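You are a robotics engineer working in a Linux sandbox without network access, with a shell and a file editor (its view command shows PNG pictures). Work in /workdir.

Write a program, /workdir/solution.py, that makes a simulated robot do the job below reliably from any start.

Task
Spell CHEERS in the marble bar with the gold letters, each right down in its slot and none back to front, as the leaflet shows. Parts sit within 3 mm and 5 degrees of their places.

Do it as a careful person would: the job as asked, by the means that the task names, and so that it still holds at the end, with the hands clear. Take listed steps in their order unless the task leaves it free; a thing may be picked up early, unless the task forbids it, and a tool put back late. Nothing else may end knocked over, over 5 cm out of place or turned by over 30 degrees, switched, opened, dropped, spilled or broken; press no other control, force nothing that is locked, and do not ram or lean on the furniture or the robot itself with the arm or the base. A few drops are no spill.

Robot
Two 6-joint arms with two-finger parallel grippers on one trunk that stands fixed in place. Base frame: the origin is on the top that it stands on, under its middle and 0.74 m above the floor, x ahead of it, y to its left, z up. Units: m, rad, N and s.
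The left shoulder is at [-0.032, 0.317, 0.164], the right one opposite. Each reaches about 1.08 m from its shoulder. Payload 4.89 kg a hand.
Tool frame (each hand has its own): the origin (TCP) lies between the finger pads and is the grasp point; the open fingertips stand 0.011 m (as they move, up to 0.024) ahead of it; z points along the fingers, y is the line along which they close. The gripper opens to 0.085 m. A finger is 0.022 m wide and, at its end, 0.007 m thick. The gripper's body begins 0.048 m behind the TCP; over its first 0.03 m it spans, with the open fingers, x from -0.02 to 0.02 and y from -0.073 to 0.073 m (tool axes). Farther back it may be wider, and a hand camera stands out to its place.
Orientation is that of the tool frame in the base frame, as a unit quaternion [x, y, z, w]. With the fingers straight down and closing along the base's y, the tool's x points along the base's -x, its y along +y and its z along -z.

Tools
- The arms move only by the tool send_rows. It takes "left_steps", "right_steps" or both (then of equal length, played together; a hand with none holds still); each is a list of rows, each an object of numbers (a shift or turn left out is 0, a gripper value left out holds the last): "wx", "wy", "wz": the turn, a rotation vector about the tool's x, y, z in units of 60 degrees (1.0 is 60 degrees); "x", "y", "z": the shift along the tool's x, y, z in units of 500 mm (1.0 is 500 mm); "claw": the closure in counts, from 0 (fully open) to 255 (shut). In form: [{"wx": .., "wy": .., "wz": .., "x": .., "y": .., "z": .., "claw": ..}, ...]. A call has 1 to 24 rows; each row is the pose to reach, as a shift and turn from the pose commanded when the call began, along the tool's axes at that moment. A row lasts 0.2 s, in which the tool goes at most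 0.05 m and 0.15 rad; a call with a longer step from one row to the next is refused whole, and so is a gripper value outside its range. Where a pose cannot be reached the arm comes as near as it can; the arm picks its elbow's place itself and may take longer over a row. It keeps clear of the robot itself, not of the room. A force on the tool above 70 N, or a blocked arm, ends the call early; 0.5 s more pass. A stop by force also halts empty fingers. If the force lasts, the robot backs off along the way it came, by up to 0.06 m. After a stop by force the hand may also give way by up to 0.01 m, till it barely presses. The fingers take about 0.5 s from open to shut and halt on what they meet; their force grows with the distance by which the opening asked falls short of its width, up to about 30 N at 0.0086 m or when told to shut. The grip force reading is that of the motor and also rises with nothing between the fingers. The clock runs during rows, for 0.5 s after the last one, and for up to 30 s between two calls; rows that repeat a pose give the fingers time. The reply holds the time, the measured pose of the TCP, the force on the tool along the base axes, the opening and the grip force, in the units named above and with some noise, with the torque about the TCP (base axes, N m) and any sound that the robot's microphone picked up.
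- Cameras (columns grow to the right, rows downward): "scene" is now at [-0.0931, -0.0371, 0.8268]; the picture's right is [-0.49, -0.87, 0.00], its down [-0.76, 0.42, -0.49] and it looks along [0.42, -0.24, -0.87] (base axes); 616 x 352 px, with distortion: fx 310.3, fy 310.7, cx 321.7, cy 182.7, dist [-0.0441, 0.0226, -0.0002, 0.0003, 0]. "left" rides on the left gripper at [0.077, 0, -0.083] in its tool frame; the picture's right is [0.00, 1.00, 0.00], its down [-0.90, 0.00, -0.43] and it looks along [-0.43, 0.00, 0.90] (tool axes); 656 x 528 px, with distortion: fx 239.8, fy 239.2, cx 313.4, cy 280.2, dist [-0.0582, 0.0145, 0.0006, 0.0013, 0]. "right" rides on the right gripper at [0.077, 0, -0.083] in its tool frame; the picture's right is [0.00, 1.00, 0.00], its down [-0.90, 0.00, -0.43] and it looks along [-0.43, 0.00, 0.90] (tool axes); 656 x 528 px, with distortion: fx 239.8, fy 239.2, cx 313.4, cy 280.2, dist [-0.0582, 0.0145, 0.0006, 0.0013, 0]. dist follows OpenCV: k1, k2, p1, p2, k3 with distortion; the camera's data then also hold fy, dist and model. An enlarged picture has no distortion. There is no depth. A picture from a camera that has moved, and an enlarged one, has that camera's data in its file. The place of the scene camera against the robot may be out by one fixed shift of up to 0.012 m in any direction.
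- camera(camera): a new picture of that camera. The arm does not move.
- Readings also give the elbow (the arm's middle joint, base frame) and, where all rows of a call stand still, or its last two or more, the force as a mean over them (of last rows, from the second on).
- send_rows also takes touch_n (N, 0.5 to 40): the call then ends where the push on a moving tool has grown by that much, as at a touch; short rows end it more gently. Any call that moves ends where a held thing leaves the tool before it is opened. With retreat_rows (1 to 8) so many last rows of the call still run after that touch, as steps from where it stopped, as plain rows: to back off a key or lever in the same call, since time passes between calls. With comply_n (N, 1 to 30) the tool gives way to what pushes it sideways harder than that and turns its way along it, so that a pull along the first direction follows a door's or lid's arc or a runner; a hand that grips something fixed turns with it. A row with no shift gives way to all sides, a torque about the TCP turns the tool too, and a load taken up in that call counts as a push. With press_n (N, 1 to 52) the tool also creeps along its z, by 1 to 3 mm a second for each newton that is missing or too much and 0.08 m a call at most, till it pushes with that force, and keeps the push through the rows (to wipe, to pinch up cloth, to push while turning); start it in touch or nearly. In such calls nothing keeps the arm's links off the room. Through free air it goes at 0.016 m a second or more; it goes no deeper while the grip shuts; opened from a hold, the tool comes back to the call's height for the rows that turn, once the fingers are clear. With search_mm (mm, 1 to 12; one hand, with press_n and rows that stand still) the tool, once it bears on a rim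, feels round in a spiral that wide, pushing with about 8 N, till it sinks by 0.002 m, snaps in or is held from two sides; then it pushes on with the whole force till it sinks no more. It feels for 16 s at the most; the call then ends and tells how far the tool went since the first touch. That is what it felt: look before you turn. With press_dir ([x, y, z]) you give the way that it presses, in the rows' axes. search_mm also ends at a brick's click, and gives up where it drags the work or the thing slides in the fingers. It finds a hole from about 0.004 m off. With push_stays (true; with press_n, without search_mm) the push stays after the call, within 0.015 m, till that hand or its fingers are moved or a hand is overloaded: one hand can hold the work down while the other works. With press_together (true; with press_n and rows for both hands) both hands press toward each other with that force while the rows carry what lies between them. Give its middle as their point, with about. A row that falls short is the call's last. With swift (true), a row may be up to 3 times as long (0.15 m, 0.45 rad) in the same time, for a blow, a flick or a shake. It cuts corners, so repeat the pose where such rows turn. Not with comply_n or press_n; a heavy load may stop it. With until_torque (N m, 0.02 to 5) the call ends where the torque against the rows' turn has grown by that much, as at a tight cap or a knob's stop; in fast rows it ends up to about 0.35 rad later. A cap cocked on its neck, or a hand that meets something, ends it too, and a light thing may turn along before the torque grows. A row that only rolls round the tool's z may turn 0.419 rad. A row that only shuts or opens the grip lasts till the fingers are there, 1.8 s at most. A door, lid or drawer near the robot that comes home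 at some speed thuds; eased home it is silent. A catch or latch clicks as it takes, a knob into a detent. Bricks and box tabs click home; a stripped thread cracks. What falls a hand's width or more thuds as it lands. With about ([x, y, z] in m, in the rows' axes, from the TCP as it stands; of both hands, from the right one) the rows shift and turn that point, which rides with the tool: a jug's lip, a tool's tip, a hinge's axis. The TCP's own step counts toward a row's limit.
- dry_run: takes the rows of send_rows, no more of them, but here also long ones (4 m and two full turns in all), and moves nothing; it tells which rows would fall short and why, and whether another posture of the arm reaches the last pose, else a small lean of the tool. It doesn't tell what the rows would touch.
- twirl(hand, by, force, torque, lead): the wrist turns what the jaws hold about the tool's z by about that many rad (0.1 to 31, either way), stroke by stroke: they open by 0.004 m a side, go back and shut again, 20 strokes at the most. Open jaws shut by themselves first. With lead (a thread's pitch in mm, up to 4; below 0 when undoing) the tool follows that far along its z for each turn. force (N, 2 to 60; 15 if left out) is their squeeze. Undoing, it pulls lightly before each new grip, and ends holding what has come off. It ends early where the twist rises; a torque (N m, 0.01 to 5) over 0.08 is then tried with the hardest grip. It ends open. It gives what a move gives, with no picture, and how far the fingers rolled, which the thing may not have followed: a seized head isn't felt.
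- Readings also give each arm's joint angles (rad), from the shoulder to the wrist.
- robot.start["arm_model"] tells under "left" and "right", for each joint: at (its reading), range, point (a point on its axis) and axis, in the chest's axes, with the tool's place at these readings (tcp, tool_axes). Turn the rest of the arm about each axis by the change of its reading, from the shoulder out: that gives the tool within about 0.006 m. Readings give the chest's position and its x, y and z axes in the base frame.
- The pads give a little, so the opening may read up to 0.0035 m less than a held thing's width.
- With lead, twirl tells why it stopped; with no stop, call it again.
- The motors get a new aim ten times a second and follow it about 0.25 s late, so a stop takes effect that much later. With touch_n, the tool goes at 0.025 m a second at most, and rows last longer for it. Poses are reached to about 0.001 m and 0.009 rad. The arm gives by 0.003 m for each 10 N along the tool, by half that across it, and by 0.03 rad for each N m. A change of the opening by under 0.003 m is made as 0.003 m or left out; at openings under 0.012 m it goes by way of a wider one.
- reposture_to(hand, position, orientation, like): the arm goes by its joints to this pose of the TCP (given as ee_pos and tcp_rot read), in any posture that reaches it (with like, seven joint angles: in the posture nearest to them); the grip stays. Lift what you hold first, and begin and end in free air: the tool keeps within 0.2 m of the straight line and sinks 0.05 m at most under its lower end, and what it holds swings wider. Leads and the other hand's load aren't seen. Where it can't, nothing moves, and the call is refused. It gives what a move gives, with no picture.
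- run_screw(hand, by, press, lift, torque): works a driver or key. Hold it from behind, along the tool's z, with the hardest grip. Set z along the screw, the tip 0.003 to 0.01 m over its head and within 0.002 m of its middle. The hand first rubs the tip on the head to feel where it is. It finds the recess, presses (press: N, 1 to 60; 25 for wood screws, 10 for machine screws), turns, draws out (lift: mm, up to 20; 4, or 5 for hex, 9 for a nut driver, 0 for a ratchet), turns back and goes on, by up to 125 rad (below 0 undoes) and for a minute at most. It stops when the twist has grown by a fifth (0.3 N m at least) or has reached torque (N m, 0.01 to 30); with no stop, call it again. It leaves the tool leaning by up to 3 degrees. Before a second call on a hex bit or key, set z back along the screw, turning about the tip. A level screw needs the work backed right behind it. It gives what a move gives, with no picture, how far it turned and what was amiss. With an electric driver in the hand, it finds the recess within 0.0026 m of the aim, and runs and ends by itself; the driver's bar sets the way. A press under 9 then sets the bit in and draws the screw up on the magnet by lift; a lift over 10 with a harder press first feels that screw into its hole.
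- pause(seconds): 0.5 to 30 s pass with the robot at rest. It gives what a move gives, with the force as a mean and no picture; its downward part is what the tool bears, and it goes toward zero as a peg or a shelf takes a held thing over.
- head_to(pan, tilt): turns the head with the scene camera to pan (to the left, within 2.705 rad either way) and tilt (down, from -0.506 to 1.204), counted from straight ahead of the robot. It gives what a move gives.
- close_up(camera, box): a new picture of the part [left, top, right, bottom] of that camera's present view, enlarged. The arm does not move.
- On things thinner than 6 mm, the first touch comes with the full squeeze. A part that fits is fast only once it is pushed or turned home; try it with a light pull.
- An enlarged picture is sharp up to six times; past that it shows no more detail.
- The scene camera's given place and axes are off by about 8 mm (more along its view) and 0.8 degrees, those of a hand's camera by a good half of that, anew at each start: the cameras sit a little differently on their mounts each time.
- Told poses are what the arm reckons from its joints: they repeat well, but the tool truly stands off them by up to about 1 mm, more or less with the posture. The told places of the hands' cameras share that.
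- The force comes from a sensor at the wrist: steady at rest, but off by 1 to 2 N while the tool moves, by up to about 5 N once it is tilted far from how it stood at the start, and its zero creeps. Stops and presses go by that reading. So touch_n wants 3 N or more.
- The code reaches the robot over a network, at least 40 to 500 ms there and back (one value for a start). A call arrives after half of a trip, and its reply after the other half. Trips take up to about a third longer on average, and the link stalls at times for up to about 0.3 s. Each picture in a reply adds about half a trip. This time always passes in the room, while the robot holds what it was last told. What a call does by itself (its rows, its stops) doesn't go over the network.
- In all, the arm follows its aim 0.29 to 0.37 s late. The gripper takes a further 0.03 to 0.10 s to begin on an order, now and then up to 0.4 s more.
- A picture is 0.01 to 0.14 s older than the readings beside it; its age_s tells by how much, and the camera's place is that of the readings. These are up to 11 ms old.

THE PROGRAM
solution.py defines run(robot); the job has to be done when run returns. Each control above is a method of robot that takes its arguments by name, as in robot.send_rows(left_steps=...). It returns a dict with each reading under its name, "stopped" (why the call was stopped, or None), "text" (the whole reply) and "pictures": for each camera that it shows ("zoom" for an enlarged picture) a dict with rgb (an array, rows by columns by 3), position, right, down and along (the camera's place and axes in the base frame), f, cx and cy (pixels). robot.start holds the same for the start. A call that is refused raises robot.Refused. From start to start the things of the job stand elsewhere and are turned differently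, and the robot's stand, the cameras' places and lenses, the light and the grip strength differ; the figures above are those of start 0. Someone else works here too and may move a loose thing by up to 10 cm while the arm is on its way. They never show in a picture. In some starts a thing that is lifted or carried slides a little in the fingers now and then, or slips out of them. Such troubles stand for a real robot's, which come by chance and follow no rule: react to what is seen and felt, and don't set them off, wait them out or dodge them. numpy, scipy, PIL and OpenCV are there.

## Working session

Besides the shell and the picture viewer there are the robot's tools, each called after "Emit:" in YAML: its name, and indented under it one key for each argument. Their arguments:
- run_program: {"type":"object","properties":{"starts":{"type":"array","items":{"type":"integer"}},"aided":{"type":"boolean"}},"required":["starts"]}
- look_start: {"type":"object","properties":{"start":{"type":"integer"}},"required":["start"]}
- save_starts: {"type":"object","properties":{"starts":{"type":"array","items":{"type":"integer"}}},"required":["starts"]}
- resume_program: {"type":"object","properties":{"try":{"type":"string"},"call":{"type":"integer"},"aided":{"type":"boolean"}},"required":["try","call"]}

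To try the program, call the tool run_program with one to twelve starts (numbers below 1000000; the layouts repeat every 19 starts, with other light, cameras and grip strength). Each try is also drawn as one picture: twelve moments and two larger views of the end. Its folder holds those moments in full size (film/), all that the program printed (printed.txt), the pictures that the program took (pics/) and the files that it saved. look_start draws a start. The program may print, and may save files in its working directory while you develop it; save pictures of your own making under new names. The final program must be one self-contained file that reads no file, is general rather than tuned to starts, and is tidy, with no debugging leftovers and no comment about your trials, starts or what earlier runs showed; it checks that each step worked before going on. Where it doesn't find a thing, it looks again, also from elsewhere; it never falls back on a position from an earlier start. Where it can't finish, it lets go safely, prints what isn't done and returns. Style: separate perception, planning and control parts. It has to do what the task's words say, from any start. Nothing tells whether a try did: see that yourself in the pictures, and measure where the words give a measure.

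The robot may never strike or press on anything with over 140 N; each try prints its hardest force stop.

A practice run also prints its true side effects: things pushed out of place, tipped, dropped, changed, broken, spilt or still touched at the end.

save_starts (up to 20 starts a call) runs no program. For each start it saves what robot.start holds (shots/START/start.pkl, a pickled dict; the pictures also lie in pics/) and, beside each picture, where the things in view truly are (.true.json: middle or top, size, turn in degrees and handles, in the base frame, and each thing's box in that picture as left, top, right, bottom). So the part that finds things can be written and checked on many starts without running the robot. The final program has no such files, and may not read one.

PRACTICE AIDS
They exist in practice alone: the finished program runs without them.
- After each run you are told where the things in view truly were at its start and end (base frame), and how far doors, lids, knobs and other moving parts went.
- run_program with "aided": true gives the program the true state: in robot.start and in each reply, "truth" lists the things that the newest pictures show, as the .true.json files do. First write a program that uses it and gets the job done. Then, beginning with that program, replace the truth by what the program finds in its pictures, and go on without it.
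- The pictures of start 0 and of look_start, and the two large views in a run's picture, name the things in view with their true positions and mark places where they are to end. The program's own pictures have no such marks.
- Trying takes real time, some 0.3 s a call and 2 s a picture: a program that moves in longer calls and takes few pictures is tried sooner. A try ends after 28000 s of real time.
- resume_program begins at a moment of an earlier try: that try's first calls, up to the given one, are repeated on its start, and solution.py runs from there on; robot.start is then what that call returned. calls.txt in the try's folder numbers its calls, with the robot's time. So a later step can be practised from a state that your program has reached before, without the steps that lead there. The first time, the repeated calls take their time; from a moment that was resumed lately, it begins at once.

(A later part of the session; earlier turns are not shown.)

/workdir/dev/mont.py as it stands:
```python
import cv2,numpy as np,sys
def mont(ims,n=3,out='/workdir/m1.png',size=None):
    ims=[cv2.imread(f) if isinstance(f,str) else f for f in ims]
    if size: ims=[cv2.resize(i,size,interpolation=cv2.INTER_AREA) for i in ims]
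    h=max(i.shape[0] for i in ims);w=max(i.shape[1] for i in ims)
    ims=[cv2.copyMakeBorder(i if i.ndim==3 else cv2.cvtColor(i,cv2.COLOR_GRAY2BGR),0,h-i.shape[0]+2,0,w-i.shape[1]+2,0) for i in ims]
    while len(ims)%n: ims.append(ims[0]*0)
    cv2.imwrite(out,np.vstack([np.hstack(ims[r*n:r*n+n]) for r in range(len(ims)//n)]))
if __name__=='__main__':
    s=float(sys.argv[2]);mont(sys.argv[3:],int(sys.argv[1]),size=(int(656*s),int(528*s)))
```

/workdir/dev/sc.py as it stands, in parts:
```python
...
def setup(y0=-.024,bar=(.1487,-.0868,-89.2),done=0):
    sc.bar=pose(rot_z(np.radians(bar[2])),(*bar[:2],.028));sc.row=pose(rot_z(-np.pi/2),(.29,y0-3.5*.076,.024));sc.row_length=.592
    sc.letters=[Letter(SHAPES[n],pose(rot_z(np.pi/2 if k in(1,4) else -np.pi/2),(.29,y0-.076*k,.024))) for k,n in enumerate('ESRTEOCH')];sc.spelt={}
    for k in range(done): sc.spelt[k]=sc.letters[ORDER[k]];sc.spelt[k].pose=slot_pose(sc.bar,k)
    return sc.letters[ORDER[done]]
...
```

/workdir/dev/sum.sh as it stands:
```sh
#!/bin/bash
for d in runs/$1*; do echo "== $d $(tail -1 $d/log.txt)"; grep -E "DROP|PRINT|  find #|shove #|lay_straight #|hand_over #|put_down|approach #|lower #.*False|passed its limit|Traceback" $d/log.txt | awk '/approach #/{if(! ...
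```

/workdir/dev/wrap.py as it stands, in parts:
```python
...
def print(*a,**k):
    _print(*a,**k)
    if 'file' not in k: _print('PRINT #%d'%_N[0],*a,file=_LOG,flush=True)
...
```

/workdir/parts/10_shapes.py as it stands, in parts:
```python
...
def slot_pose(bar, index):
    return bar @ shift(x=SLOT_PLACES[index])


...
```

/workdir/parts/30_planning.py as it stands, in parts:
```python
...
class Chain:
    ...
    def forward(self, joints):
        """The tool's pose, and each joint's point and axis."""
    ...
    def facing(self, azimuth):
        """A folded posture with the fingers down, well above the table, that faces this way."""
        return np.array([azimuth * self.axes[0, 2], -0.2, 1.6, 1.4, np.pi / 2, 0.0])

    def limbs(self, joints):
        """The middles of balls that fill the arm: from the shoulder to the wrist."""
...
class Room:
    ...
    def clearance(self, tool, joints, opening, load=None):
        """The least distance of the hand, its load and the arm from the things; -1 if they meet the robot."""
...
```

Emit:
run_program:
  starts: [341,343,346,365,373]
  aided: true

```text
start 341: the program ran to its end; ended at 1302 s after 701 calls; force stops 0; side effects: none; picture: runs/031_start341/film.png
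truly, at the start (base frame, m): marble bar middle [0.204, -0.272, 0.014], turned -88.0 degrees; c-shaped letter middle [0.29, -0.48, 0.054], turned -90.0 degrees; h-shaped letter middle [0.29, -0.556, 0.055], turned -90.0 degrees; e-shaped letter middle [0.29, -0.024, 0.055], turned -90.0 degrees; e-shaped letter middle [0.29, -0.328, 0.055], turned 90.0 degrees; r-shaped letter middle [0.29, -0.176, 0.055], turned -90.0 degrees; s-shaped letter middle [0.29, -0.1, 0.054], turned 90.0 degrees; sign leaflet middle [0.58, -0.193, 0.133], turned -98.0 degrees; t-shaped letter middle [0.29, -0.252, 0.055], turned -90.0 degrees; flute bowl middle [0.24, 0.202, 0.076], turned -90.0 degrees; flute bowl middle [0.285, 0.274, 0.076], turned -90.0 degrees
truly, at the end (base frame, m): marble bar middle [0.122, -0.086, 0.014], turned -88.0 degrees; c-shaped letter middle [0.118, 0.079, 0.058], turned -88.0 degrees; h-shaped letter middle [0.119, 0.013, 0.059], turned 91.0 degrees; e-shaped letter middle [0.121, -0.053, 0.059], turned -88.0 degrees; e-shaped letter middle [0.123, -0.119, 0.059], turned -89.0 degrees; r-shaped letter middle [0.125, -0.185, 0.059], turned -89.0 degrees; s-shaped letter middle [0.127, -0.251, 0.058], turned -89.0 degrees; sign leaflet middle [0.58, -0.193, 0.133], turned -98.0 degrees; t-shaped letter middle [0.29, -0.252, 0.055], turned -90.0 degrees; flute leaflet middle [0.539, 0.47, 0.133], turned -90.0 degrees; flute bowl middle [0.285, 0.274, 0.076], turned -90.0 degrees; o-shaped letter middle [0.29, -0.404, 0.054], turned -90.0 degrees; flute bowl middle [0.24, 0.202, 0.076], turned -90.0 degrees; flute bowl middle [0.195, 0.276, 0.076], turned -90.0 degrees
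Trouble: the letter C slipped out of the fingers.
Trouble: the letter H slipped out of the fingers.
Trouble: the letter E slipped out of the fingers.
Trouble: the letter E slipped out of the fingers.
Trouble: the letter R slipped out of the fingers.
Trouble: the letter S slipped out of the fingers.

start 343: the program ran to its end; ended at 1417 s after 707 calls; force stops 0; side effects: none; picture: runs/031_start343/film.png
truly, at the start (base frame, m): marble bar middle [0.201, -0.301, 0.014], turned -82.0 degrees; c-shaped letter middle [0.29, -0.48, 0.054], turned -90.0 degrees; h-shaped letter middle [0.29, -0.556, 0.055], turned -90.0 degrees; e-shaped letter middle [0.29, -0.024, 0.055], turned -90.0 degrees; e-shaped letter middle [0.29, -0.328, 0.055], turned 90.0 degrees; r-shaped letter middle [0.29, -0.176, 0.055], turned -90.0 degrees; s-shaped letter middle [0.29, -0.1, 0.054], turned 90.0 degrees; t-shaped letter middle [0.29, -0.252, 0.055], turned -90.0 degrees; flute bowl middle [0.24, 0.202, 0.076], turned -90.0 degrees; flute bowl middle [0.285, 0.274, 0.076], turned -90.0 degrees
truly, at the end (base frame, m): marble bar middle [0.124, -0.086, 0.014], turned -89.0 degrees; c-shaped letter middle [0.12, 0.079, 0.058], turned -89.0 degrees; h-shaped letter middle [0.122, 0.013, 0.059], turned -88.0 degrees; e-shaped letter middle [0.123, -0.053, 0.059], turned -89.0 degrees; e-shaped letter middle [0.125, -0.119, 0.059], turned -89.0 degrees; r-shaped letter middle [0.126, -0.185, 0.059], turned -89.0 degrees; s-shaped letter middle [0.128, -0.251, 0.058], turned -89.0 degrees; sign leaflet middle [0.451, -0.419, 0.133], turned -101.0 degrees; t-shaped letter middle [0.29, -0.252, 0.055], turned -90.0 degrees; flute leaflet middle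 [0.539, 0.47, 0.133], turned -90.0 degrees; flute bowl middle [0.285, 0.274, 0.076], turned -90.0 degrees; o-shaped letter middle [0.29, -0.404, 0.054], turned -90.0 degrees; flute bowl middle [0.24, 0.202, 0.076], turned -90.0 degrees; flute bowl middle [0.195, 0.276, 0.076], turned -90.0 degrees
Trouble: the letter C slipped out of the fingers.
Trouble: the letter H slipped out of the fingers.
Trouble: the letter E slipped out of the fingers.
Trouble: the letter E slipped out of the fingers.
Trouble: the letter R slipped out of the fingers.
Trouble: the letter S slipped out of the fingers.

start 346: the program ran to its end; ended at 1527 s after 791 calls; force stops 0; side effects: none; picture: runs/031_start346/film.png
truly, at the start (base frame, m): marble bar middle [0.2, -0.347, 0.014], turned -92.0 degrees; c-shaped letter middle [0.29, -0.53, 0.054], turned -90.0 degrees; h-shaped letter middle [0.29, -0.606, 0.055], turned -90.0 degrees; e-shaped letter middle [0.29, -0.074, 0.055], turned -90.0 degrees; e-shaped letter middle [0.29, -0.378, 0.055], turned 90.0 degrees; r-shaped letter middle [0.29, -0.226, 0.055], turned -90.0 degrees; s-shaped letter middle [0.29, -0.15, 0.054], turned 90.0 degrees; flute bowl middle [0.24, 0.152, 0.076], turned -90.0 degrees; flute bowl middle [0.285, 0.224, 0.076], turned -90.0 degrees
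truly, at the end (base frame, m): marble bar middle [0.126, -0.087, 0.014], turned -89.0 degrees; c-shaped letter middle [0.124, 0.078, 0.058], turned -90.0 degrees; h-shaped letter middle [0.124, 0.012, 0.059], turned -90.0 degrees; e-shaped letter middle [0.125, -0.054, 0.059], turned -90.0 degrees; e-shaped letter middle [0.126, -0.12, 0.059], turned -89.0 degrees; r-shaped letter middle [0.127, -0.186, 0.059], turned -89.0 degrees; s-shaped letter middle [0.128, -0.252, 0.058], turned -89.0 degrees; flute leaflet middle [0.539, 0.42, 0.133], turned -90.0 degrees; t-shaped letter middle [0.291, -0.302, 0.055], turned -90.0 degrees; flute bowl middle [0.285, 0.224, 0.076], turned -90.0 degrees; sign leaflet middle [0.508, -0.461, 0.133], turned -97.0 degrees; flute bowl middle [0.24, 0.152, 0.076], turned -90.0 degrees; flute bowl middle [0.195, 0.226, 0.076], turned -90.0 degrees; o-shaped letter middle [0.29, -0.454, 0.054], turned -90.0 degrees
Trouble: the letter C slipped out of the fingers.
Trouble: the letter E slipped out of the fingers.
Trouble: the letter E slipped out of the fingers.
Trouble: the letter R slipped out of the fingers.
Trouble: the letter S slipped out of the fingers.

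start 365: the program ran to its end; ended at 1705 s after 847 calls; force stops 0; side effects: none; picture: runs/031_start365/film.png
truly, at the start (base frame, m): marble bar middle [0.2, -0.347, 0.014], turned -92.0 degrees; c-shaped letter middle [0.29, -0.53, 0.054], turned -90.0 degrees; h-shaped letter middle [0.29, -0.606, 0.055], turned -90.0 degrees; e-shaped letter middle [0.29, -0.074, 0.055], turned -90.0 degrees; e-shaped letter middle [0.29, -0.378, 0.055], turned 90.0 degrees; r-shaped letter middle [0.29, -0.226, 0.055], turned -90.0 degrees; s-shaped letter middle [0.29, -0.15, 0.054], turned 90.0 degrees; t-shaped letter middle [0.29, -0.302, 0.055], turned -90.0 degrees; flute bowl middle [0.24, 0.152, 0.076], turned -90.0 degrees; flute bowl middle [0.285, 0.224, 0.076], turned -90.0 degrees; sign leaflet middle [0.508, -0.461, 0.133], turned -97.0 degrees
truly, at the end (base frame, m): marble bar middle [0.125, -0.087, 0.014], turned -89.0 degrees; c-shaped letter middle [0.122, 0.078, 0.058], turned -89.0 degrees; h-shaped letter middle [0.123, 0.012, 0.059], turned -89.0 degrees; e-shaped letter middle [0.125, -0.054, 0.059], turned -89.0 degrees; e-shaped letter middle [0.125, -0.12, 0.059], turned -89.0 degrees; r-shaped letter middle [0.127, -0.186, 0.059], turned -89.0 degrees; s-shaped letter middle [0.128, -0.252, 0.058], turned -89.0 degrees; flute leaflet middle [0.539, 0.42, 0.133], turned -90.0 degrees; t-shaped letter middle [0.29, -0.302, 0.055], turned -90.0 degrees; flute bowl middle [0.285, 0.224, 0.076], turned -90.0 degrees; sign leaflet middle [0.508, -0.461, 0.133], turned -97.0 degrees; flute bowl middle [0.24, 0.152, 0.076], turned -90.0 degrees; o-shaped letter middle [0.29, -0.455, 0.054], turned -90.0 degrees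; flute bowl middle [0.195, 0.226, 0.076], turned -90.0 degrees
Trouble: the letter C slipped out of the fingers.
Trouble: the letter H slipped out of the fingers.
Trouble: the letter E slipped out of the fingers.
Trouble: the letter E slipped out of the fingers.
Trouble: the letter R slipped out of the fingers.
Trouble: the letter R slipped out of the fingers.
Trouble: the letter R slipped out of the fingers.
Trouble: the letter R slipped out of the fingers.

start 373: the program ran to its end; ended at 1455 s after 749 calls; force stops 0; side effects: none; picture: runs/031_start373/film.png
truly, at the start (base frame, m): marble bar middle [0.193, -0.357, 0.014], turned -100.0 degrees; c-shaped letter middle [0.29, -0.53, 0.054], turned -90.0 degrees; h-shaped letter middle [0.29, -0.606, 0.055], turned -90.0 degrees; e-shaped letter middle [0.29, -0.074, 0.055], turned -90.0 degrees; e-shaped letter middle [0.29, -0.378, 0.055], turned 90.0 degrees; r-shaped letter middle [0.29, -0.226, 0.055], turned -90.0 degrees; s-shaped letter middle [0.29, -0.15, 0.054], turned 90.0 degrees; t-shaped letter middle [0.29, -0.302, 0.055], turned -90.0 degrees; sign leaflet middle [0.59, -0.406, 0.133], turned -83.0 degrees; flute bowl middle [0.24, 0.152, 0.076], turned -90.0 degrees; flute bowl middle [0.285, 0.224, 0.076], turned -90.0 degrees
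truly, at the end (base frame, m): marble bar middle [0.134, -0.087, 0.014], turned -88.0 degrees; c-shaped letter middle [0.188, 0.147, 0.007], turned 165.0 degrees; h-shaped letter middle [0.13, 0.011, 0.059], turned 92.0 degrees; e-shaped letter middle [0.132, -0.054, 0.059], turned -88.0 degrees; e-shaped letter middle [0.134, -0.12, 0.059], turned -88.0 degrees; r-shaped letter middle [0.137, -0.186, 0.059], turned -88.0 degrees; s-shaped letter middle [0.139, -0.252, 0.058], turned -88.0 degrees; flute leaflet middle [0.539, 0.42, 0.133], turned -90.0 degrees; sign leaflet middle [0.59, -0.406, 0.133], turned -83.0 degrees; t-shaped letter middle [0.29, -0.302, 0.055], turned -90.0 degrees; flute bowl middle [0.285, 0.224, 0.076], turned -90.0 degrees; o-shaped letter middle [0.29, -0.454, 0.054], turned -90.0 degrees; flute bowl middle [0.24, 0.152, 0.076], turned -90.0 degrees; flute bowl middle [0.195, 0.226, 0.076], turned -90.0 degrees
Trouble: the letter C slipped out of the fingers.
Trouble: the letter C could not be got into its slot.
Trouble: the letter H slipped out of the fingers.
Trouble: the letter E slipped out of the fingers.
Trouble: the letter E is not where it was.
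Trouble: the letter R slipped out of the fingers.
Trouble: the letter S slipped out of the fingers.
Trouble: the letter C could not be got into its slot.
Trouble: the right arm did not get there: stopped in row 10 (right hand): the arm was blocked (upper arm on something outside); the commanded pose is now the measured one.
Not done: the letter C is not in slot 1.
```

```bash
cd /workdir && dev/sum.sh 031_start373 170; tail -40 runs/031_start373/log.txt | cut -c1-330
```

```text
== runs/031_start373 real 1329 cpu 129 clock 1455.3
PRINT #97 the letter C slipped out of the fingers.
find #102-119  C(178 117 28 | -175 -86 85) TRUE c [0.179, 0.148, 0.027] 91.0, 93}
lay_straight #119-119 C(178 117 28 | -175 -86 85)] -> False 
shove #119-131 C(52 117 29 | -175 -86 85)] -> True 
find #134-149  C(175 118 7 | 90 0 161) TRUE c [0.186, 0.147, 0.007] 161.0, 90}
lay_straight #149-149 C(175 118 7 | 90 0 161)] -> False 
shove #149-149 C(175 118 7 | 90 0 161)] -> False 
PRINT #149 the letter C could not be got into its slot.
approach #153-157 right H(290 -605 24 | -0 -0 -89) G14(-12 0 56 | 180 0 -0)] -> True 
DROP H 3 0.86 (184 1 128 | 178 -0 -89)
PRINT #169 the letter H slipped out of the fingers.
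find #174-189  H(186 -86 18 | 0 0 81) TRUE h [0.187, -0.086, 0.049] -99.0, 0}
approach #191-195 right H(186 -86 18 | 0 0 81) G14(-12 0 56 | 180 0 -0)] -> True 
DROP E 3 0.91 (180 -53 129 | 180 0 -89)
PRINT #247 the letter E slipped out of the fingers.
find #252-267  E(168 -2 28 | 91 -57 178) TRUE e [0.168, 0.028, 0.027] 178.0, 91}
lay_straight #267-267 E(168 -2 28 | 91 -57 178)] -> False 
shove #267-273 E(230 -28 27 | 91 -57 178)] -> True 
find #275-292  E(185 -7 21 | 90 -31 174) TRUE e [0.188, 0.023, 0.02] 175.0, 91}
approach #292-295 left E(185 -7 21 | 90 -31 174) G24(0 18 -14 | 90 90 0)] -> True 
approach #320-324 right E(227 21 218 | 45 0 0) G14(0 0 56 | 180 0 -0)] -> True 
!! hand_over #325 Trouble('the letter E is not where it was')
PRINT #325 the letter E is not where it was.
put_down #329-335 left] 
find #337-354  E(219 -12 7 | 90 0 -0) TRUE e [0.219, -0.043, 0.007] 0.0, 90}
approach #354-357 left E(219 -12 7 | 90 0 -0) G24(0 18 -14 | 90 90 0)] -> True 
approach #381-385 right E(217 -100 168 | 45 -0 28) G14(0 0 56 | 180 0 -0)] -> True 
hand_over #368-398 left (125 -54 28 | 0 0 -88)] -> right 
DROP E 5 0.72 (126 -118 116 | 179 0 -89)
approach #467-470 right R(291 -226 24 | 0 -0 -90) G14(0 0 56 | 180 -11 -0)] -> True 
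DROP R 3 0.73 (182 -185 129 | -179 -11 -89)
PRINT #484 the letter R slipped out of the fingers.
find #488-503  R(188 -194 36 | 90 0 -90) TRUE r [0.158, -0.194, 0.035] -90.0, 90}
approach #503-507 left R(188 -194 36 | 90 0 -90) G24(0 18 -14 | 90 90 0)] -> True 
approach #532-536 right R(222 19 218 | 44 7 7) G14(0 0 56 | 180 -11 -0)] -> True 
hand_over #518-549 left (126 -186 28 | 0 0 -89)] -> right 
DROP S 3 0.75 (220 -194 131 | -175 -18 -110)
PRINT #592 the letter S slipped out of the fingers.
find #596-613  S(223 -199 14 | -73 14 -138) TRUE s [0.242, -0.223, 0.022] -138.0, 75}
approach #616-620 left S(223 -199 14 | -73 14 -138) G47(2 -15 25 | -90 -90 0)] -> True 
put_down #631-638 left [(212 -172 22 | 179 0 90) (208 -161 22 | 179 0 -90) (211 -92 22 | 179 0 90) (208 -81 22 | 179 0 -90) (212 -232 22 | 179 0 90) (208 -221 22 | 179 0 
lay_straight #613-638 S(210 -196 7 | -89 -0 0)] -> True 
find #641-658  S(211 -197 7 | -90 0 0) TRUE s [0.21, -0.167, 0.007] 1.0, 90}
approach #658-661 left S(211 -197 7 | -90 0 0) G24(0 -18 -14 | -90 -90 0)] -> True 
approach #687-690 right S(240 -99 170 | -47 16 163) G14(0 0 56 | 180 -22 -0)] -> True 
hand_over #672-703 left (128 -252 28 | 0 0 -89)] -> right 
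find #730-745  C(175 118 7 | 90 0 161) TRUE c [0.186, 0.147, 0.007] 161.0, 90}
lay_straight #745-745 C(175 118 7 | 90 0 161)] -> False 
shove #745-745 C(175 118 7 | 90 0 161)] -> False 
PRINT #745 the letter C could not be got into its slot.
PRINT #749 the right arm did not get there: stopped in row 10 (right hand): the arm was blocked (upper arm on something outside); the commanded pose is now the measured o
PRINT #749 Not done: the letter C is not in slot 1.
  pick_up #658-672 [J S(211.7 -197.1 59.3 | -90.0 0.0 1.1) g] -> [left False] 
       carry #673 212,-211,78 212,-211,175 217,-192,175 222,-173,175 227,-154,175 232,-135,175 237,-116,175 242,-97,175 247,-78,175 247,-78,175
    find_in_hand #687-687  -> [(14.3 0.7 17.9 | 89.9 -0.2 90.4) 0.9571] 
    approach #687-690 [J right S(240.7 -99.9 170.9 | -47.2 16.6 163.3) G14(0.0 0.0 56.0 | 180.0 -22.9 -0.0)] -> True 
      feel #694-695 [right (218.5 -136.4 207.0 | 136.0 0.2 179.3) 6] -> False (217.7 -136.9 207.2 | 135.6 -0.2 179.0) F [ 1.3 -0.6 -0.2]
    close_on #690-699  -> None S(240.7 -99.9 170.8 | -47.0 16.5 163.2) mid [ 0.2286 -0.1196  0.1907] TRUE s [0.23, -0.119, 0.19] {'yaw': 163.0, 'tilt': 49}
  hand_over #672-703 [J left (128.6 -252.0 28.0 | 0.0 0.0 -89.0)] -> right 
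         carry #704 218,-136,207 220,-136,207 220,-156,207 220,-175,207 220,-194,207 185,-251,129
      track_bar #707-707 [J V707 5] -> True (124.4 -87.1 28.0 | 0.0 0.0 -88.9)TRUE m [0.126, -0.087, 0.014] {'yaw': -89.0, 'tilt': 0}
      find_in_hand #713-713  -> [(-22.4 1.1 52.3 | -179.8 -22.5 -0.1) 0.9968] 
    bring #703-713  -> V711 S(183.6 -250.7 72.6 | 0.1 -0.4 -89.2) mid [ 0.1835 -0.2504  0.1031] TRUE s [0.185, -0.25, 0.103] {'yaw': -89.0, 'tilt': 1}(286.0 -248.4 309.4 | 179.7 48.6 1.2)
      feel #714-715 [right (128.8 -252.7 117.8 | 179.8 -22.5 -88.9) 6] -> False (128.8 -252.3 118.0 | 179.8 -22.4 -88.6) F [-0.2  0.4 -0.9]
      find_in_hand #716-716  -> [(-22.7 1.1 52.1 | -179.8 -22.3 -0.2) 0.9985] 
    line_up #713-716  -> True S(127.5 -251.2 61.1 | -0.0 -0.1 -88.5) mid [ 0.1275 -0.2512  0.0916] TRUE s [0.129, -0.251, 0.091] {'yaw': -89.0, 'tilt': 0}[ 400.0943 -245.2928  307.3   ](124.4 -87.1 28.0 | 0.0 0.0 -88.9)
           @720 send_rows {'touch_n': 5} ["stopped in row 3 (right hand): the force on the tool changed by as much as was asked; the commanded pose now lies on the row's line, as far along as t", 'F [-0.8, 0.4, -0.9] T [-0.11, -0.1, 0.04] w 0.014 at [0.1284, -0.2519, 0.1051]']
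      feel #719-720 [right (128.8 -253.2 80.9 | 179.8 -22.3 -89.0) 5] -> True (128.4 -251.9 105.1 | 179.8 -22.2 -89.1) F [-0.8  0.4 -0.9]
           @721 send_rows {'press_n': 8, 'press_dir': [-0.377417490907855, -0.0027191461880969325, 0.9260392236837632], 'comply_n': 2} ['F [-2.2, -3.1, 11.2] T [0.07, -0.03, 0.04] w 0.014 at [0.1288, -0.2525, 0.0907]']
      press_down #720-721 [right 8] -> None (128.8 -252.5 90.7 | 179.8 -21.8 -89.1) F [-2.2 -3.1 11.2]
      find_in_hand #722-722  -> [(-23.6 1.1 57.4 | -179.8 -20.4 -0.2) 0.9992] 
    lower #716-722  -> True S(127.5 -251.9 28.6 | -0.0 -1.4 -89.0) mid [ 0.1275 -0.2512  0.0591] TRUE s [0.128, -0.251, 0.059] {'yaw': -89.0, 'tilt': 1}[ 400.0943 -245.2928  307.3   ](124.4 -87.1 28.0 | 0.0 0.0 -88.9)
    recognise #725-725  -> [S(127.6 -252.1 28.0 | -0.0 -0.1 -88.9) 0.9944 0.1731] 
  put_in #703-725 [J right 5] -> None 
set_letter #570-725 [J 5] -> None 
  back_off #725-730 [J] -> None 
    find_bar #745-745  -> (124.2 -86.8 28.0 | 0.0 0.0 -89.3) 
    gold_lumps #745-745  -> [[0.1756 0.1221 0.0171]] 
    find_loose #745-745  -> [(175.1 118.4 7.0 | 90.0 0.0 161.3) 0.7039] 
  find #730-745  -> None C(175.1 118.4 7.0 | 90.0 0.0 161.3) mid [0.1849 0.1473 0.007 ] TRUE c [0.186, 0.147, 0.007] {'yaw': 161.0, 'tilt': 90}
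  pick_up #745-745 [J C(175.1 118.4 7.0 | 90.0 0.0 161.3) g] -> [None None] 
    pick_up #745-745 [J C(175.1 118.4 7.0 | 90.0 0.0 161.3) g] -> [None None] 
  lay_straight #745-745 [J C(175.1 118.4 7.0 | 90.0 0.0 161.3)] -> False 
  shove #745-745 [J C(175.1 118.4 7.0 | 90.0 0.0 161.3)] -> False 
  !! set_letter #745 Trouble('the letter C could not be got into its slot')
PRINT #745 Trouble: the letter C could not be got into its slot.
back_off #745-747 [J] -> None 
     @749 send_rows {} ['the right upper arm leant on something, up to 46 N', 'hardest press of base, trunk or arm so far: 31 N', 'stopped in row 10 (right hand): the arm was blocked (upper arm on something outside); the commanded pose is now the measured one', 'F [0.2, -0.2, -0.2] T [0.02, 0.04, 0.0] w 0.03 at [0.4561, -0.311, 
PRINT #749 Trouble: the right arm did not get there: stopped in row 10 (right hand): the arm was blocked (upper arm on something outside); the commanded pose is now the measured one.
back_off #747-749 [J] -> None 
PRINT #749 Not done: the letter C is not in slot 1.
real 1329 cpu 129 clock 1455.3
```

View /workdir/runs/031_start373/film.png

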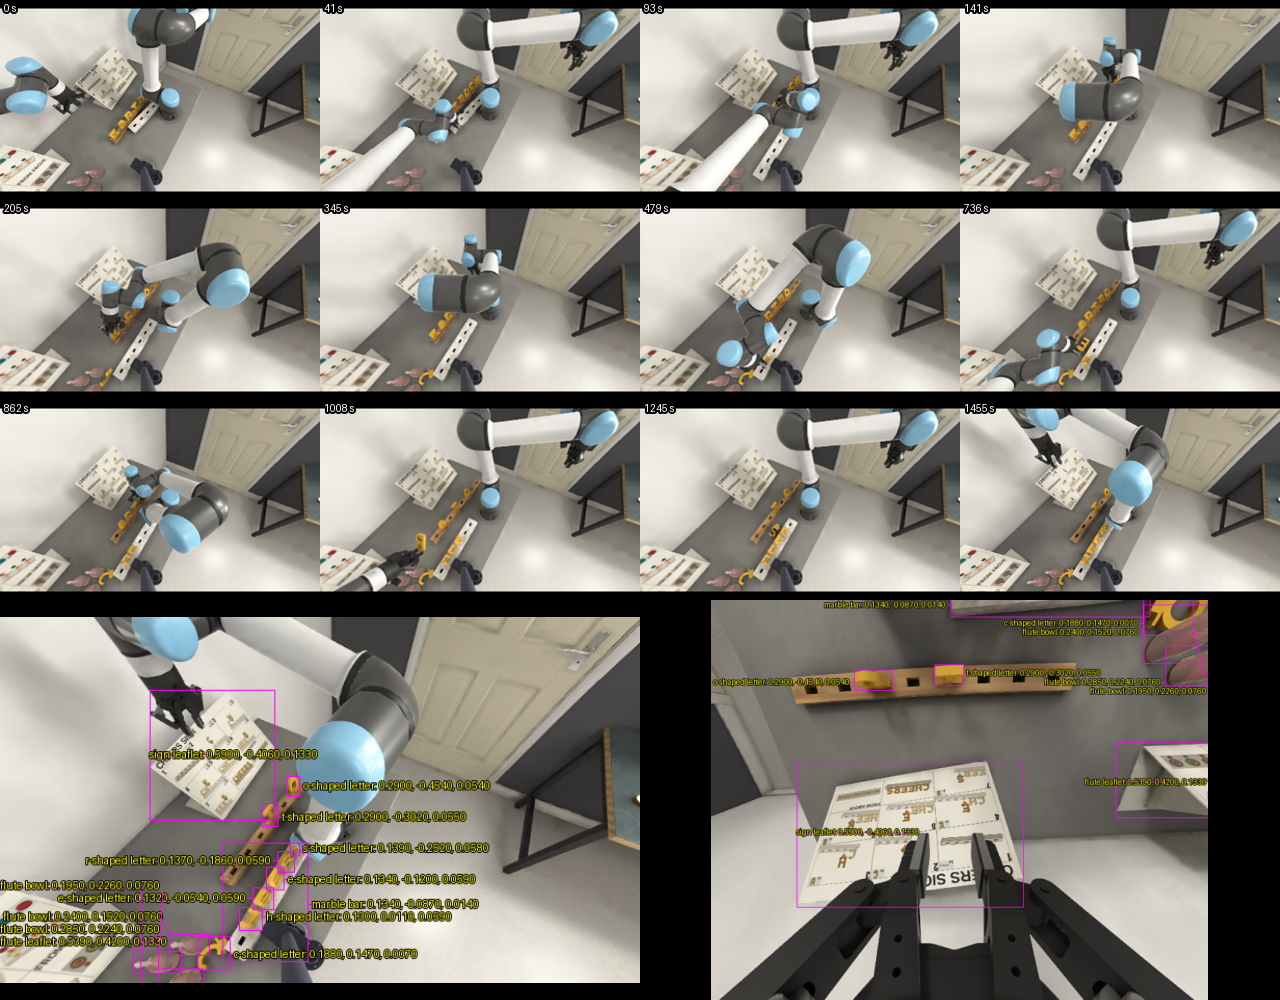

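```bash
cd /workdir && tail -22 runs/031_start373/calls.txt | cut -c1-260; ls runs/031_start373; cat dev/lib.py; cat dev/sc.py
```

```text
728 1399.0 s send_rows
729 1400.8 s dry_run
730 1404.5 s send_rows
731 1404.7 s dry_run
732 1408.5 s send_rows
733 1408.6 s camera
734 1409.0 s dry_run
735 1413.4 s send_rows
736 1413.5 s camera
737 1414.0 s dry_run
738 1418.9 s send_rows
739 1419.1 s camera
740 1419.5 s dry_run
741 1424.1 s send_rows
742 1424.2 s camera
743 1424.7 s dry_run
744 1429.0 s send_rows
745 1429.1 s camera
746 1447.3 s dry_run
747 1451.1 s send_rows
748 1452.8 s dry_run
749 1455.3 s send_rows
calls.txt
cams.pkl
film
film.png
log.txt
pics
printed.txt
solution.py
import sys,glob,json,time,pickle
sys.path[:0]=['/workdir/dev','/workdir']
for _f in sorted(glob.glob('/workdir/parts/*.py')): exec(compile(open(_f).read(),_f,'exec'))
from mont import mont
np.set_printoptions(precision=4,suppress=True,linewidth=170)
def pic(f):
    f=f.replace('.png','');p=json.load(open(f+'.json'));p['rgb']=cv2.imread(f+'.png')[:,:,::-1].copy();return p
def view(f,cam=None):
    p=pic(f);v=View(p,cam or Camera(p));v.rgb=p['rgb'];return v
def overlay(v,items,floor=-1,k=1):
    im=cv2.resize(v.rgb[:,:,::-1],None,fx=k,fy=k,interpolation=cv2.INTER_CUBIC)
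    for shape,place in items:
        m,low=silhouette(v,shape,place,floor,k)
        cv2.drawContours(im,cv2.findContours(m,cv2.RETR_LIST,cv2.CHAIN_APPROX_NONE)[0],-1,(255,0,0),1,offset=tuple(int(a) for a in low*k+(k-1)//2))
    return im
def fmt(T):
    return '(%.1f %.1f %.1f | %.1f %.1f %.1f)'%(*T[:3,3]*1000,*Rotation.from_matrix(T[:3,:3]).as_euler('xyz',degrees=True))
class Run:
    def __init__(s,name):
        s.d='/workdir/runs/'+name+'/'
        calls=[int(l.split()[0]) for l in open(s.d+'calls.txt') if l.split()[-1] in('camera','close_up')]
        files=sorted((f for f in glob.glob(s.d+'pics/*.png') if '/000_' not in f),key=lambda f:int(f.split('/')[-1].split('_')[0]))
        s.f=dict(zip(calls,files));s.cams={}
        try:
            for k,(c,m) in pickle.load(open(s.d+'cams.pkl','rb')).items():
                cam=Camera.__new__(Camera);cam.cast=c;cam.mount_error=m;s.cams[k]=cam
        except FileNotFoundError: pass
    def side(s,n):
        while 'zoom' in s.f.get(n,'zoom'): n-=1
        return 'left' if 'left' in s.f[n] else 'right'
    def view(s,n,side=None): return view(s.f[n],s.cams[side or s.side(n)])
def ev(v):
    e=v.evidence;return np.dstack([np.clip(-e,0,1)*160,np.clip(e,0,1)*255,np.clip(e,0,1)*255]).astype(np.uint8)
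def P(x,y,z,a,b,c): return pose(Rotation.from_euler('xyz',(a,b,c),degrees=True).as_matrix(),np.array((x,y,z))/1000)
exec(open('/workdir/dev/lib.py').read())
st=pickle.load(open('/workdir/shots/12/start.pkl','rb'))
class R: start=st
j=Job(R());sc=j.scene;LC,RC=sc.chains
NAME={LC:'left',RC:'right'}
ORDER=[6,7,0,4,2,1]
def setup(y0=-.024,bar=(.1487,-.0868,-89.2),done=0):
    sc.bar=pose(rot_z(np.radians(bar[2])),(*bar[:2],.028));sc.row=pose(rot_z(-np.pi/2),(.29,y0-3.5*.076,.024));sc.row_length=.592
    sc.letters=[Letter(SHAPES[n],pose(rot_z(np.pi/2 if k in(1,4) else -np.pi/2),(.29,y0-.076*k,.024))) for k,n in enumerate('ESRTEOCH')];sc.spelt={}
    for k in range(done): sc.spelt[k]=sc.letters[ORDER[k]];sc.spelt[k].pose=slot_pose(sc.bar,k)
    return sc.letters[ORDER[done]]
def why(room,tool,opening,load=None,joints=None):
    joints=room.chain.solve(tool,joints)
    if joints is None: return 'noIK'
    own,other=Posture(room.chain,joints,tool,opening),room.other
    points=own.hand if load is None else np.vstack([own.hand,apply(tool,load)])
    return 'base %.3f limbs %.3f self %.3f oh %.3f pts %.3f floor %.3f limbs %.3f hands %.3f'%(base_distance(sc.chains,points)+.005,cdist(own.limbs,other.limbs).min()-.13,cdist(own.hand[::3],np.vstack([own.limbs[:13],other.limbs])).min()-.087,cdist(other.hand[::3],own.limbs).min()-.087,block_distance(room.blocks,points),points[:,2].min(),block_distance(room.blocks,own.limbs)-.06,cdist(points[::3],other.hand[::3]).min()-.01)
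```

```bash
cd /workdir; grep -l "leant on" runs/*/log.txt; grep -h "leant on" runs/*/log.txt | cut -c1-300
```

```text
runs/030_start343/log.txt
runs/031_start373/log.txt
       @939 send_rows {} ['the right upper arm leant on something, up to 50 N', 'hardest press of base, trunk or arm so far: 33 N', 'F [1.6, -0.2, 0.2] T [0.03, 0.24, 0.03] w 0.0299 at [0.2669, -0.7571, 0.3906]']
         @986 send_rows {} ['the right upper arm leant on something, up to 19 N', 'hardest press of base, trunk or arm so far: 33 N', 'F [-0.2, -1.2, -0.1] T [0.15, 0.01, -0.05] w 0.036 at [0.4101, -0.559, 0.3898]']
         @987 send_rows {} ['the right upper arm leant on something, up to 88 N', 'hardest press of base, trunk or arm so far: 33 N', 'stopped in row 3 (right hand): the arm was blocked (upper arm on something outside); the commanded pose is now the measured one', 'F [0.2, -1.2, 0.0] T [0.16, 0.05, 
       @992 send_rows {} ['the right upper arm leant on something, up to 66 N', 'hardest press of base, trunk or arm so far: 63 N', 'stopped in row 6 (right hand): the arm was blocked (upper arm on something outside); the commanded pose is now the measured one', 'F [0.9, -0.7, 0.2] T [0.13, 0.15, 0.
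     @994 send_rows {} ['the right upper arm leant on something, up to 61 N', 'hardest press of base, trunk or arm so far: 63 N', 'F [1.4, -0.5, 0.0] T [0.1, 0.21, 0.03] w 0.036 at [-0.2061, -0.7344, 0.4055]']
       @998 send_rows {} ['the right upper arm leant on something, up to 103 N', 'hardest press of base, trunk or arm so far: 63 N', 'stopped in row 7 (right hand): the arm was blocked (upper arm on something outside); the commanded pose is now the measured one', 'F [1.0, -0.6, -0.1] T [0.11, 0.16, 
     @1000 send_rows {} ['the right upper arm leant on something, up to 8 N', 'hardest press of base, trunk or arm so far: 63 N', 'F [1.0, -0.6, 0.2] T [0.12, 0.18, 0.02] w 0.036 at [-0.1061, -0.791, 0.4056]']
     @749 send_rows {} ['the right upper arm leant on something, up to 46 N', 'hardest press of base, trunk or arm so far: 31 N', 'stopped in row 10 (right hand): the arm was blocked (upper arm on something outside); the commanded pose is now the measured one', 'F [0.2, -0.2, -0.2] T [0.02, 0.04, 0.
```

```bash
cd /workdir && cat > dev/t26.py <<'E'
exec(open('/workdir/dev/sc.py').read())
setup(-.074,(.1244,-.0871,-88.9),5)
S=sc.letters[1];sc.spelt[5]=S;S.pose=slot_pose(sc.bar,5)
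room=sc.room(RC)
for az in np.arange(0.5,-0.3,-0.05):
    q=RC.facing(az);t=RC.forward(q)[0]
    L=RC.limbs(q)
    print('%.2f'%az,t[:3,3],'clear %.4f'%room.clearance(t,q,.03),L[2],L[3])
E
python3 dev/t26.py; sed -n '/set_letter #.*-97\|PRINT #97/q;p' runs/031_start373/log.txt | tail -12 | cut -c1-260
```

```text
0.50 [ 0.3484 -0.1099  0.4051] clear 0.0736 [-0.0162 -0.2808  0.164 ] [-0.0062 -0.299   0.164 ]
0.45 [ 0.3635 -0.1247  0.4051] clear 0.0696 [-0.0091 -0.2772  0.164 ] [-0.0001 -0.2958  0.164 ]
0.40 [ 0.3779 -0.1402  0.4051] clear 0.0656 [-0.0019 -0.2739  0.164 ] [ 0.0062 -0.293   0.164 ]
0.35 [ 0.3915 -0.1565  0.4051] clear 0.0607 [ 0.0055 -0.271   0.164 ] [ 0.0126 -0.2905  0.164 ]
0.30 [ 0.4042 -0.1734  0.4051] clear 0.0552 [ 0.013  -0.2685  0.164 ] [ 0.0191 -0.2883  0.164 ]
0.25 [ 0.4161 -0.1909  0.4051] clear 0.0499 [ 0.0207 -0.2663  0.164 ] [ 0.0258 -0.2864  0.164 ]
0.20 [ 0.4272 -0.209   0.4051] clear 0.0446 [ 0.0284 -0.2646  0.164 ] [ 0.0325 -0.2848  0.164 ]
0.15 [ 0.4373 -0.2276  0.4051] clear 0.0395 [ 0.0362 -0.2632  0.164 ] [ 0.0393 -0.2836  0.164 ]
0.10 [ 0.4464 -0.2467  0.4051] clear 0.0342 [ 0.0441 -0.2622  0.164 ] [ 0.0462 -0.2828  0.164 ]
0.05 [ 0.4546 -0.2662  0.4051] clear 0.0288 [ 0.052  -0.2616  0.164 ] [ 0.053  -0.2823  0.164 ]
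0.00 [ 0.4618 -0.2862  0.4051] clear 0.0233 [ 0.0599 -0.2614  0.164 ] [ 0.0599 -0.2821  0.164 ]
-0.05 [ 0.468  -0.3064  0.4051] clear 0.0177 [ 0.0679 -0.2616  0.164 ] [ 0.0668 -0.2823  0.164 ]
-0.10 [ 0.4731 -0.3269  0.4051] clear 0.0126 [ 0.0758 -0.2622  0.164 ] [ 0.0737 -0.2828  0.164 ]
-0.15 [ 0.4773 -0.3477  0.4051] clear 0.0080 [ 0.0836 -0.2632  0.164 ] [ 0.0806 -0.2836  0.164 ]
-0.20 [ 0.4804 -0.3687  0.4051] clear 0.0041 [ 0.0915 -0.2646  0.164 ] [ 0.0873 -0.2849  0.164 ]
-0.25 [ 0.4824 -0.3897  0.4051] clear 0.0010 [ 0.0992 -0.2663  0.164 ] [ 0.0941 -0.2864  0.164 ]
calibrate #63-76  -> [V67 V70 V73 V76] (-1.9 0.4 0.1 | -0.5 0.4 -0.1)(124.8 -86.8 28.0 | 0.0 0.0 -89.1)TRUE m [0.126, -0.087, 0.014] {'yaw': -89.0, 'tilt': 0}
         @78 dry_run {} ["right hand would fall short: row 8, 9, 10, 11, 12, 13, 14, 15, 16 (row 8: the arm would meet the robot's body; short by 0.004 m and 0.035 rad; another"]
         @79 dry_run {} ["right hand would fall short: row 10, 11, 12, 13, 14, 15, 16 (row 10: the arm would meet the robot's body; short by 0.024 m and 0.175 rad; another post"]
         @80 dry_run {} ["right hand would fall short: row 10, 11, 12, 13, 14, 15, 16 (row 10: the arm would meet the robot's body; short by 0.02 m and 0.14 rad; another postur"]
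    approach #76-83 [J right C(290.6 -530.3 24.2 | 0.1 -0.4 -90.0) G14(-12.0 0.0 56.0 | 180.0 11.5 -0.0)] -> True 
      feel #87-88 [right (289.4 -517.7 80.1 | -179.9 11.0 -90.4) 6] -> False (289.2 -517.6 80.7 | -179.9 10.7 -90.4) F [ 0.6 -0.4  0. ]
    close_on #83-92  -> None C(289.5 -530.1 24.2 | 0.1 -0.4 -90.4) mid [ 0.2894 -0.5299  0.0547] TRUE c [0.289, -0.53, 0.054] {'yaw': -90.0, 'tilt': 0}
  pick_up #76-94 [J C(289.0 -529.5 76.0 | 0.1 -0.4 -90.4) g] -> [right True] 
         carry #95 289,-517,132 250,-517,137 250,-416,137 250,-314,137 250,-213,137 178,91,129
         @97 send_rows {} ['stopped in row 9 (right hand): the held thing left the tool; the commanded pose is now the measured one', 'F [0.8, -0.6, -0.5] T [0.12, 0.12, 0.05] w 0.0 at [0.178, 0.0906, 0.1286]']
      !! bring #97 Trouble('the letter C slipped out of the fingers')
    !! put_in #97 Trouble('the letter C slipped out of the fingers')
```

```bash
cd /workdir && for d in runs/025* runs/027* runs/028* runs/030* runs/031*; do awk -v d=$d '/carry #/{c=$0} /DROP/{dr=NR} /left the tool/{ if(NR-dr>3){ match($0,/at \[[^]]*\]/); print d, substr($0,RSTART,RLENGTH), "|", c} }' $d/log.txt | sed -E 's/ +/ /g' | cut -c6-190; done
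```

```text
025_start102 at [0.2298, 0.0931, 0.1341] | carry #92 290,-466,131 249,-466,136 249,-326,136 250,-186,136 250,-47,136 250,93,136 177,93,129
027_start302 at [0.25, -0.4426, 0.1369] | carry #89 289,-466,132 250,-466,137 250,-373,137 250,-280,137 250,-187,137 175,93,129
027_start303 at [0.2186, -0.1041, 0.218] | carry #223 228,-130,218 219,-130,218 219,-104,218 219,-78,218 219,-51,218 176,28,129
027_start303 at [0.1936, -0.3213, 0.0459] | carry #223 228,-130,218 219,-130,218 219,-104,218 219,-78,218 219,-51,218 176,28,129
028_start321 at [0.2101, -0.1938, 0.1527] | carry #209 210,-194,73 210,-194,181 213,-181,181 215,-168,181 218,-155,181 220,-142,181 223,-129,181 225,-116,181 228,-104,181 231,-91,181 23
028_start321 at [0.2102, -0.1132, 0.0445] | carry #247 209,-166,78 209,-166,78 191,-76,90 191,-76,90
028_start335 at [0.2101, -0.1931, 0.0452] | carry #164 208,-264,78 208,-264,78 191,-155,91 191,-155,91
030_start348 at [0.2291, -0.0857, 0.2357] | carry #142 140,139,75 140,139,236 152,111,236 163,83,236 174,55,236 185,27,236 196,-1,236 208,-29,236 219,-58,236 230,-86,236 230,-86,236
030_start348 at [0.2193, -0.0866, 0.208] | carry #253 217,-137,208 219,-137,208 219,-126,208 219,-114,208 219,-103,208 219,-91,208 219,-80,208 219,-69,208 219,-57,208 219,-46,208 220,-3
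030_start348 at [0.2624, -0.186, 0.1169] | carry #253 217,-137,208 219,-137,208 219,-126,208 219,-114,208 219,-103,208 219,-91,208 219,-80,208 219,-69,208 219,-57,208 219,-46,208 220,-3
031_start365 at [0.2108, -0.1181, 0.0775] | carry #599 178,-191,96 178,-191,166 182,-189,166 186,-188,166 191,-186,166 195,-184,166 200,-183,166 204,-181,166 208,-179,166 208,-179,87
031_start365 at [0.2068, -0.1194, 0.0777] | carry #599 178,-191,96 178,-191,166 182,-189,166 186,-188,166 191,-186,166 195,-184,166 200,-183,166 204,-181,166 208,-179,166 208,-179,87
031_start365 at [0.2079, -0.1134, 0.0777] | carry #599 178,-191,96 178,-191,166 182,-189,166 186,-188,166 191,-186,166 195,-184,166 200,-183,166 204,-181,166 208,-179,166 208,-179,87
031_start373 at [0.178, 0.0906, 0.1286] | carry #95 289,-517,132 250,-517,137 250,-416,137 250,-314,137 250,-213,137 178,91,129
```

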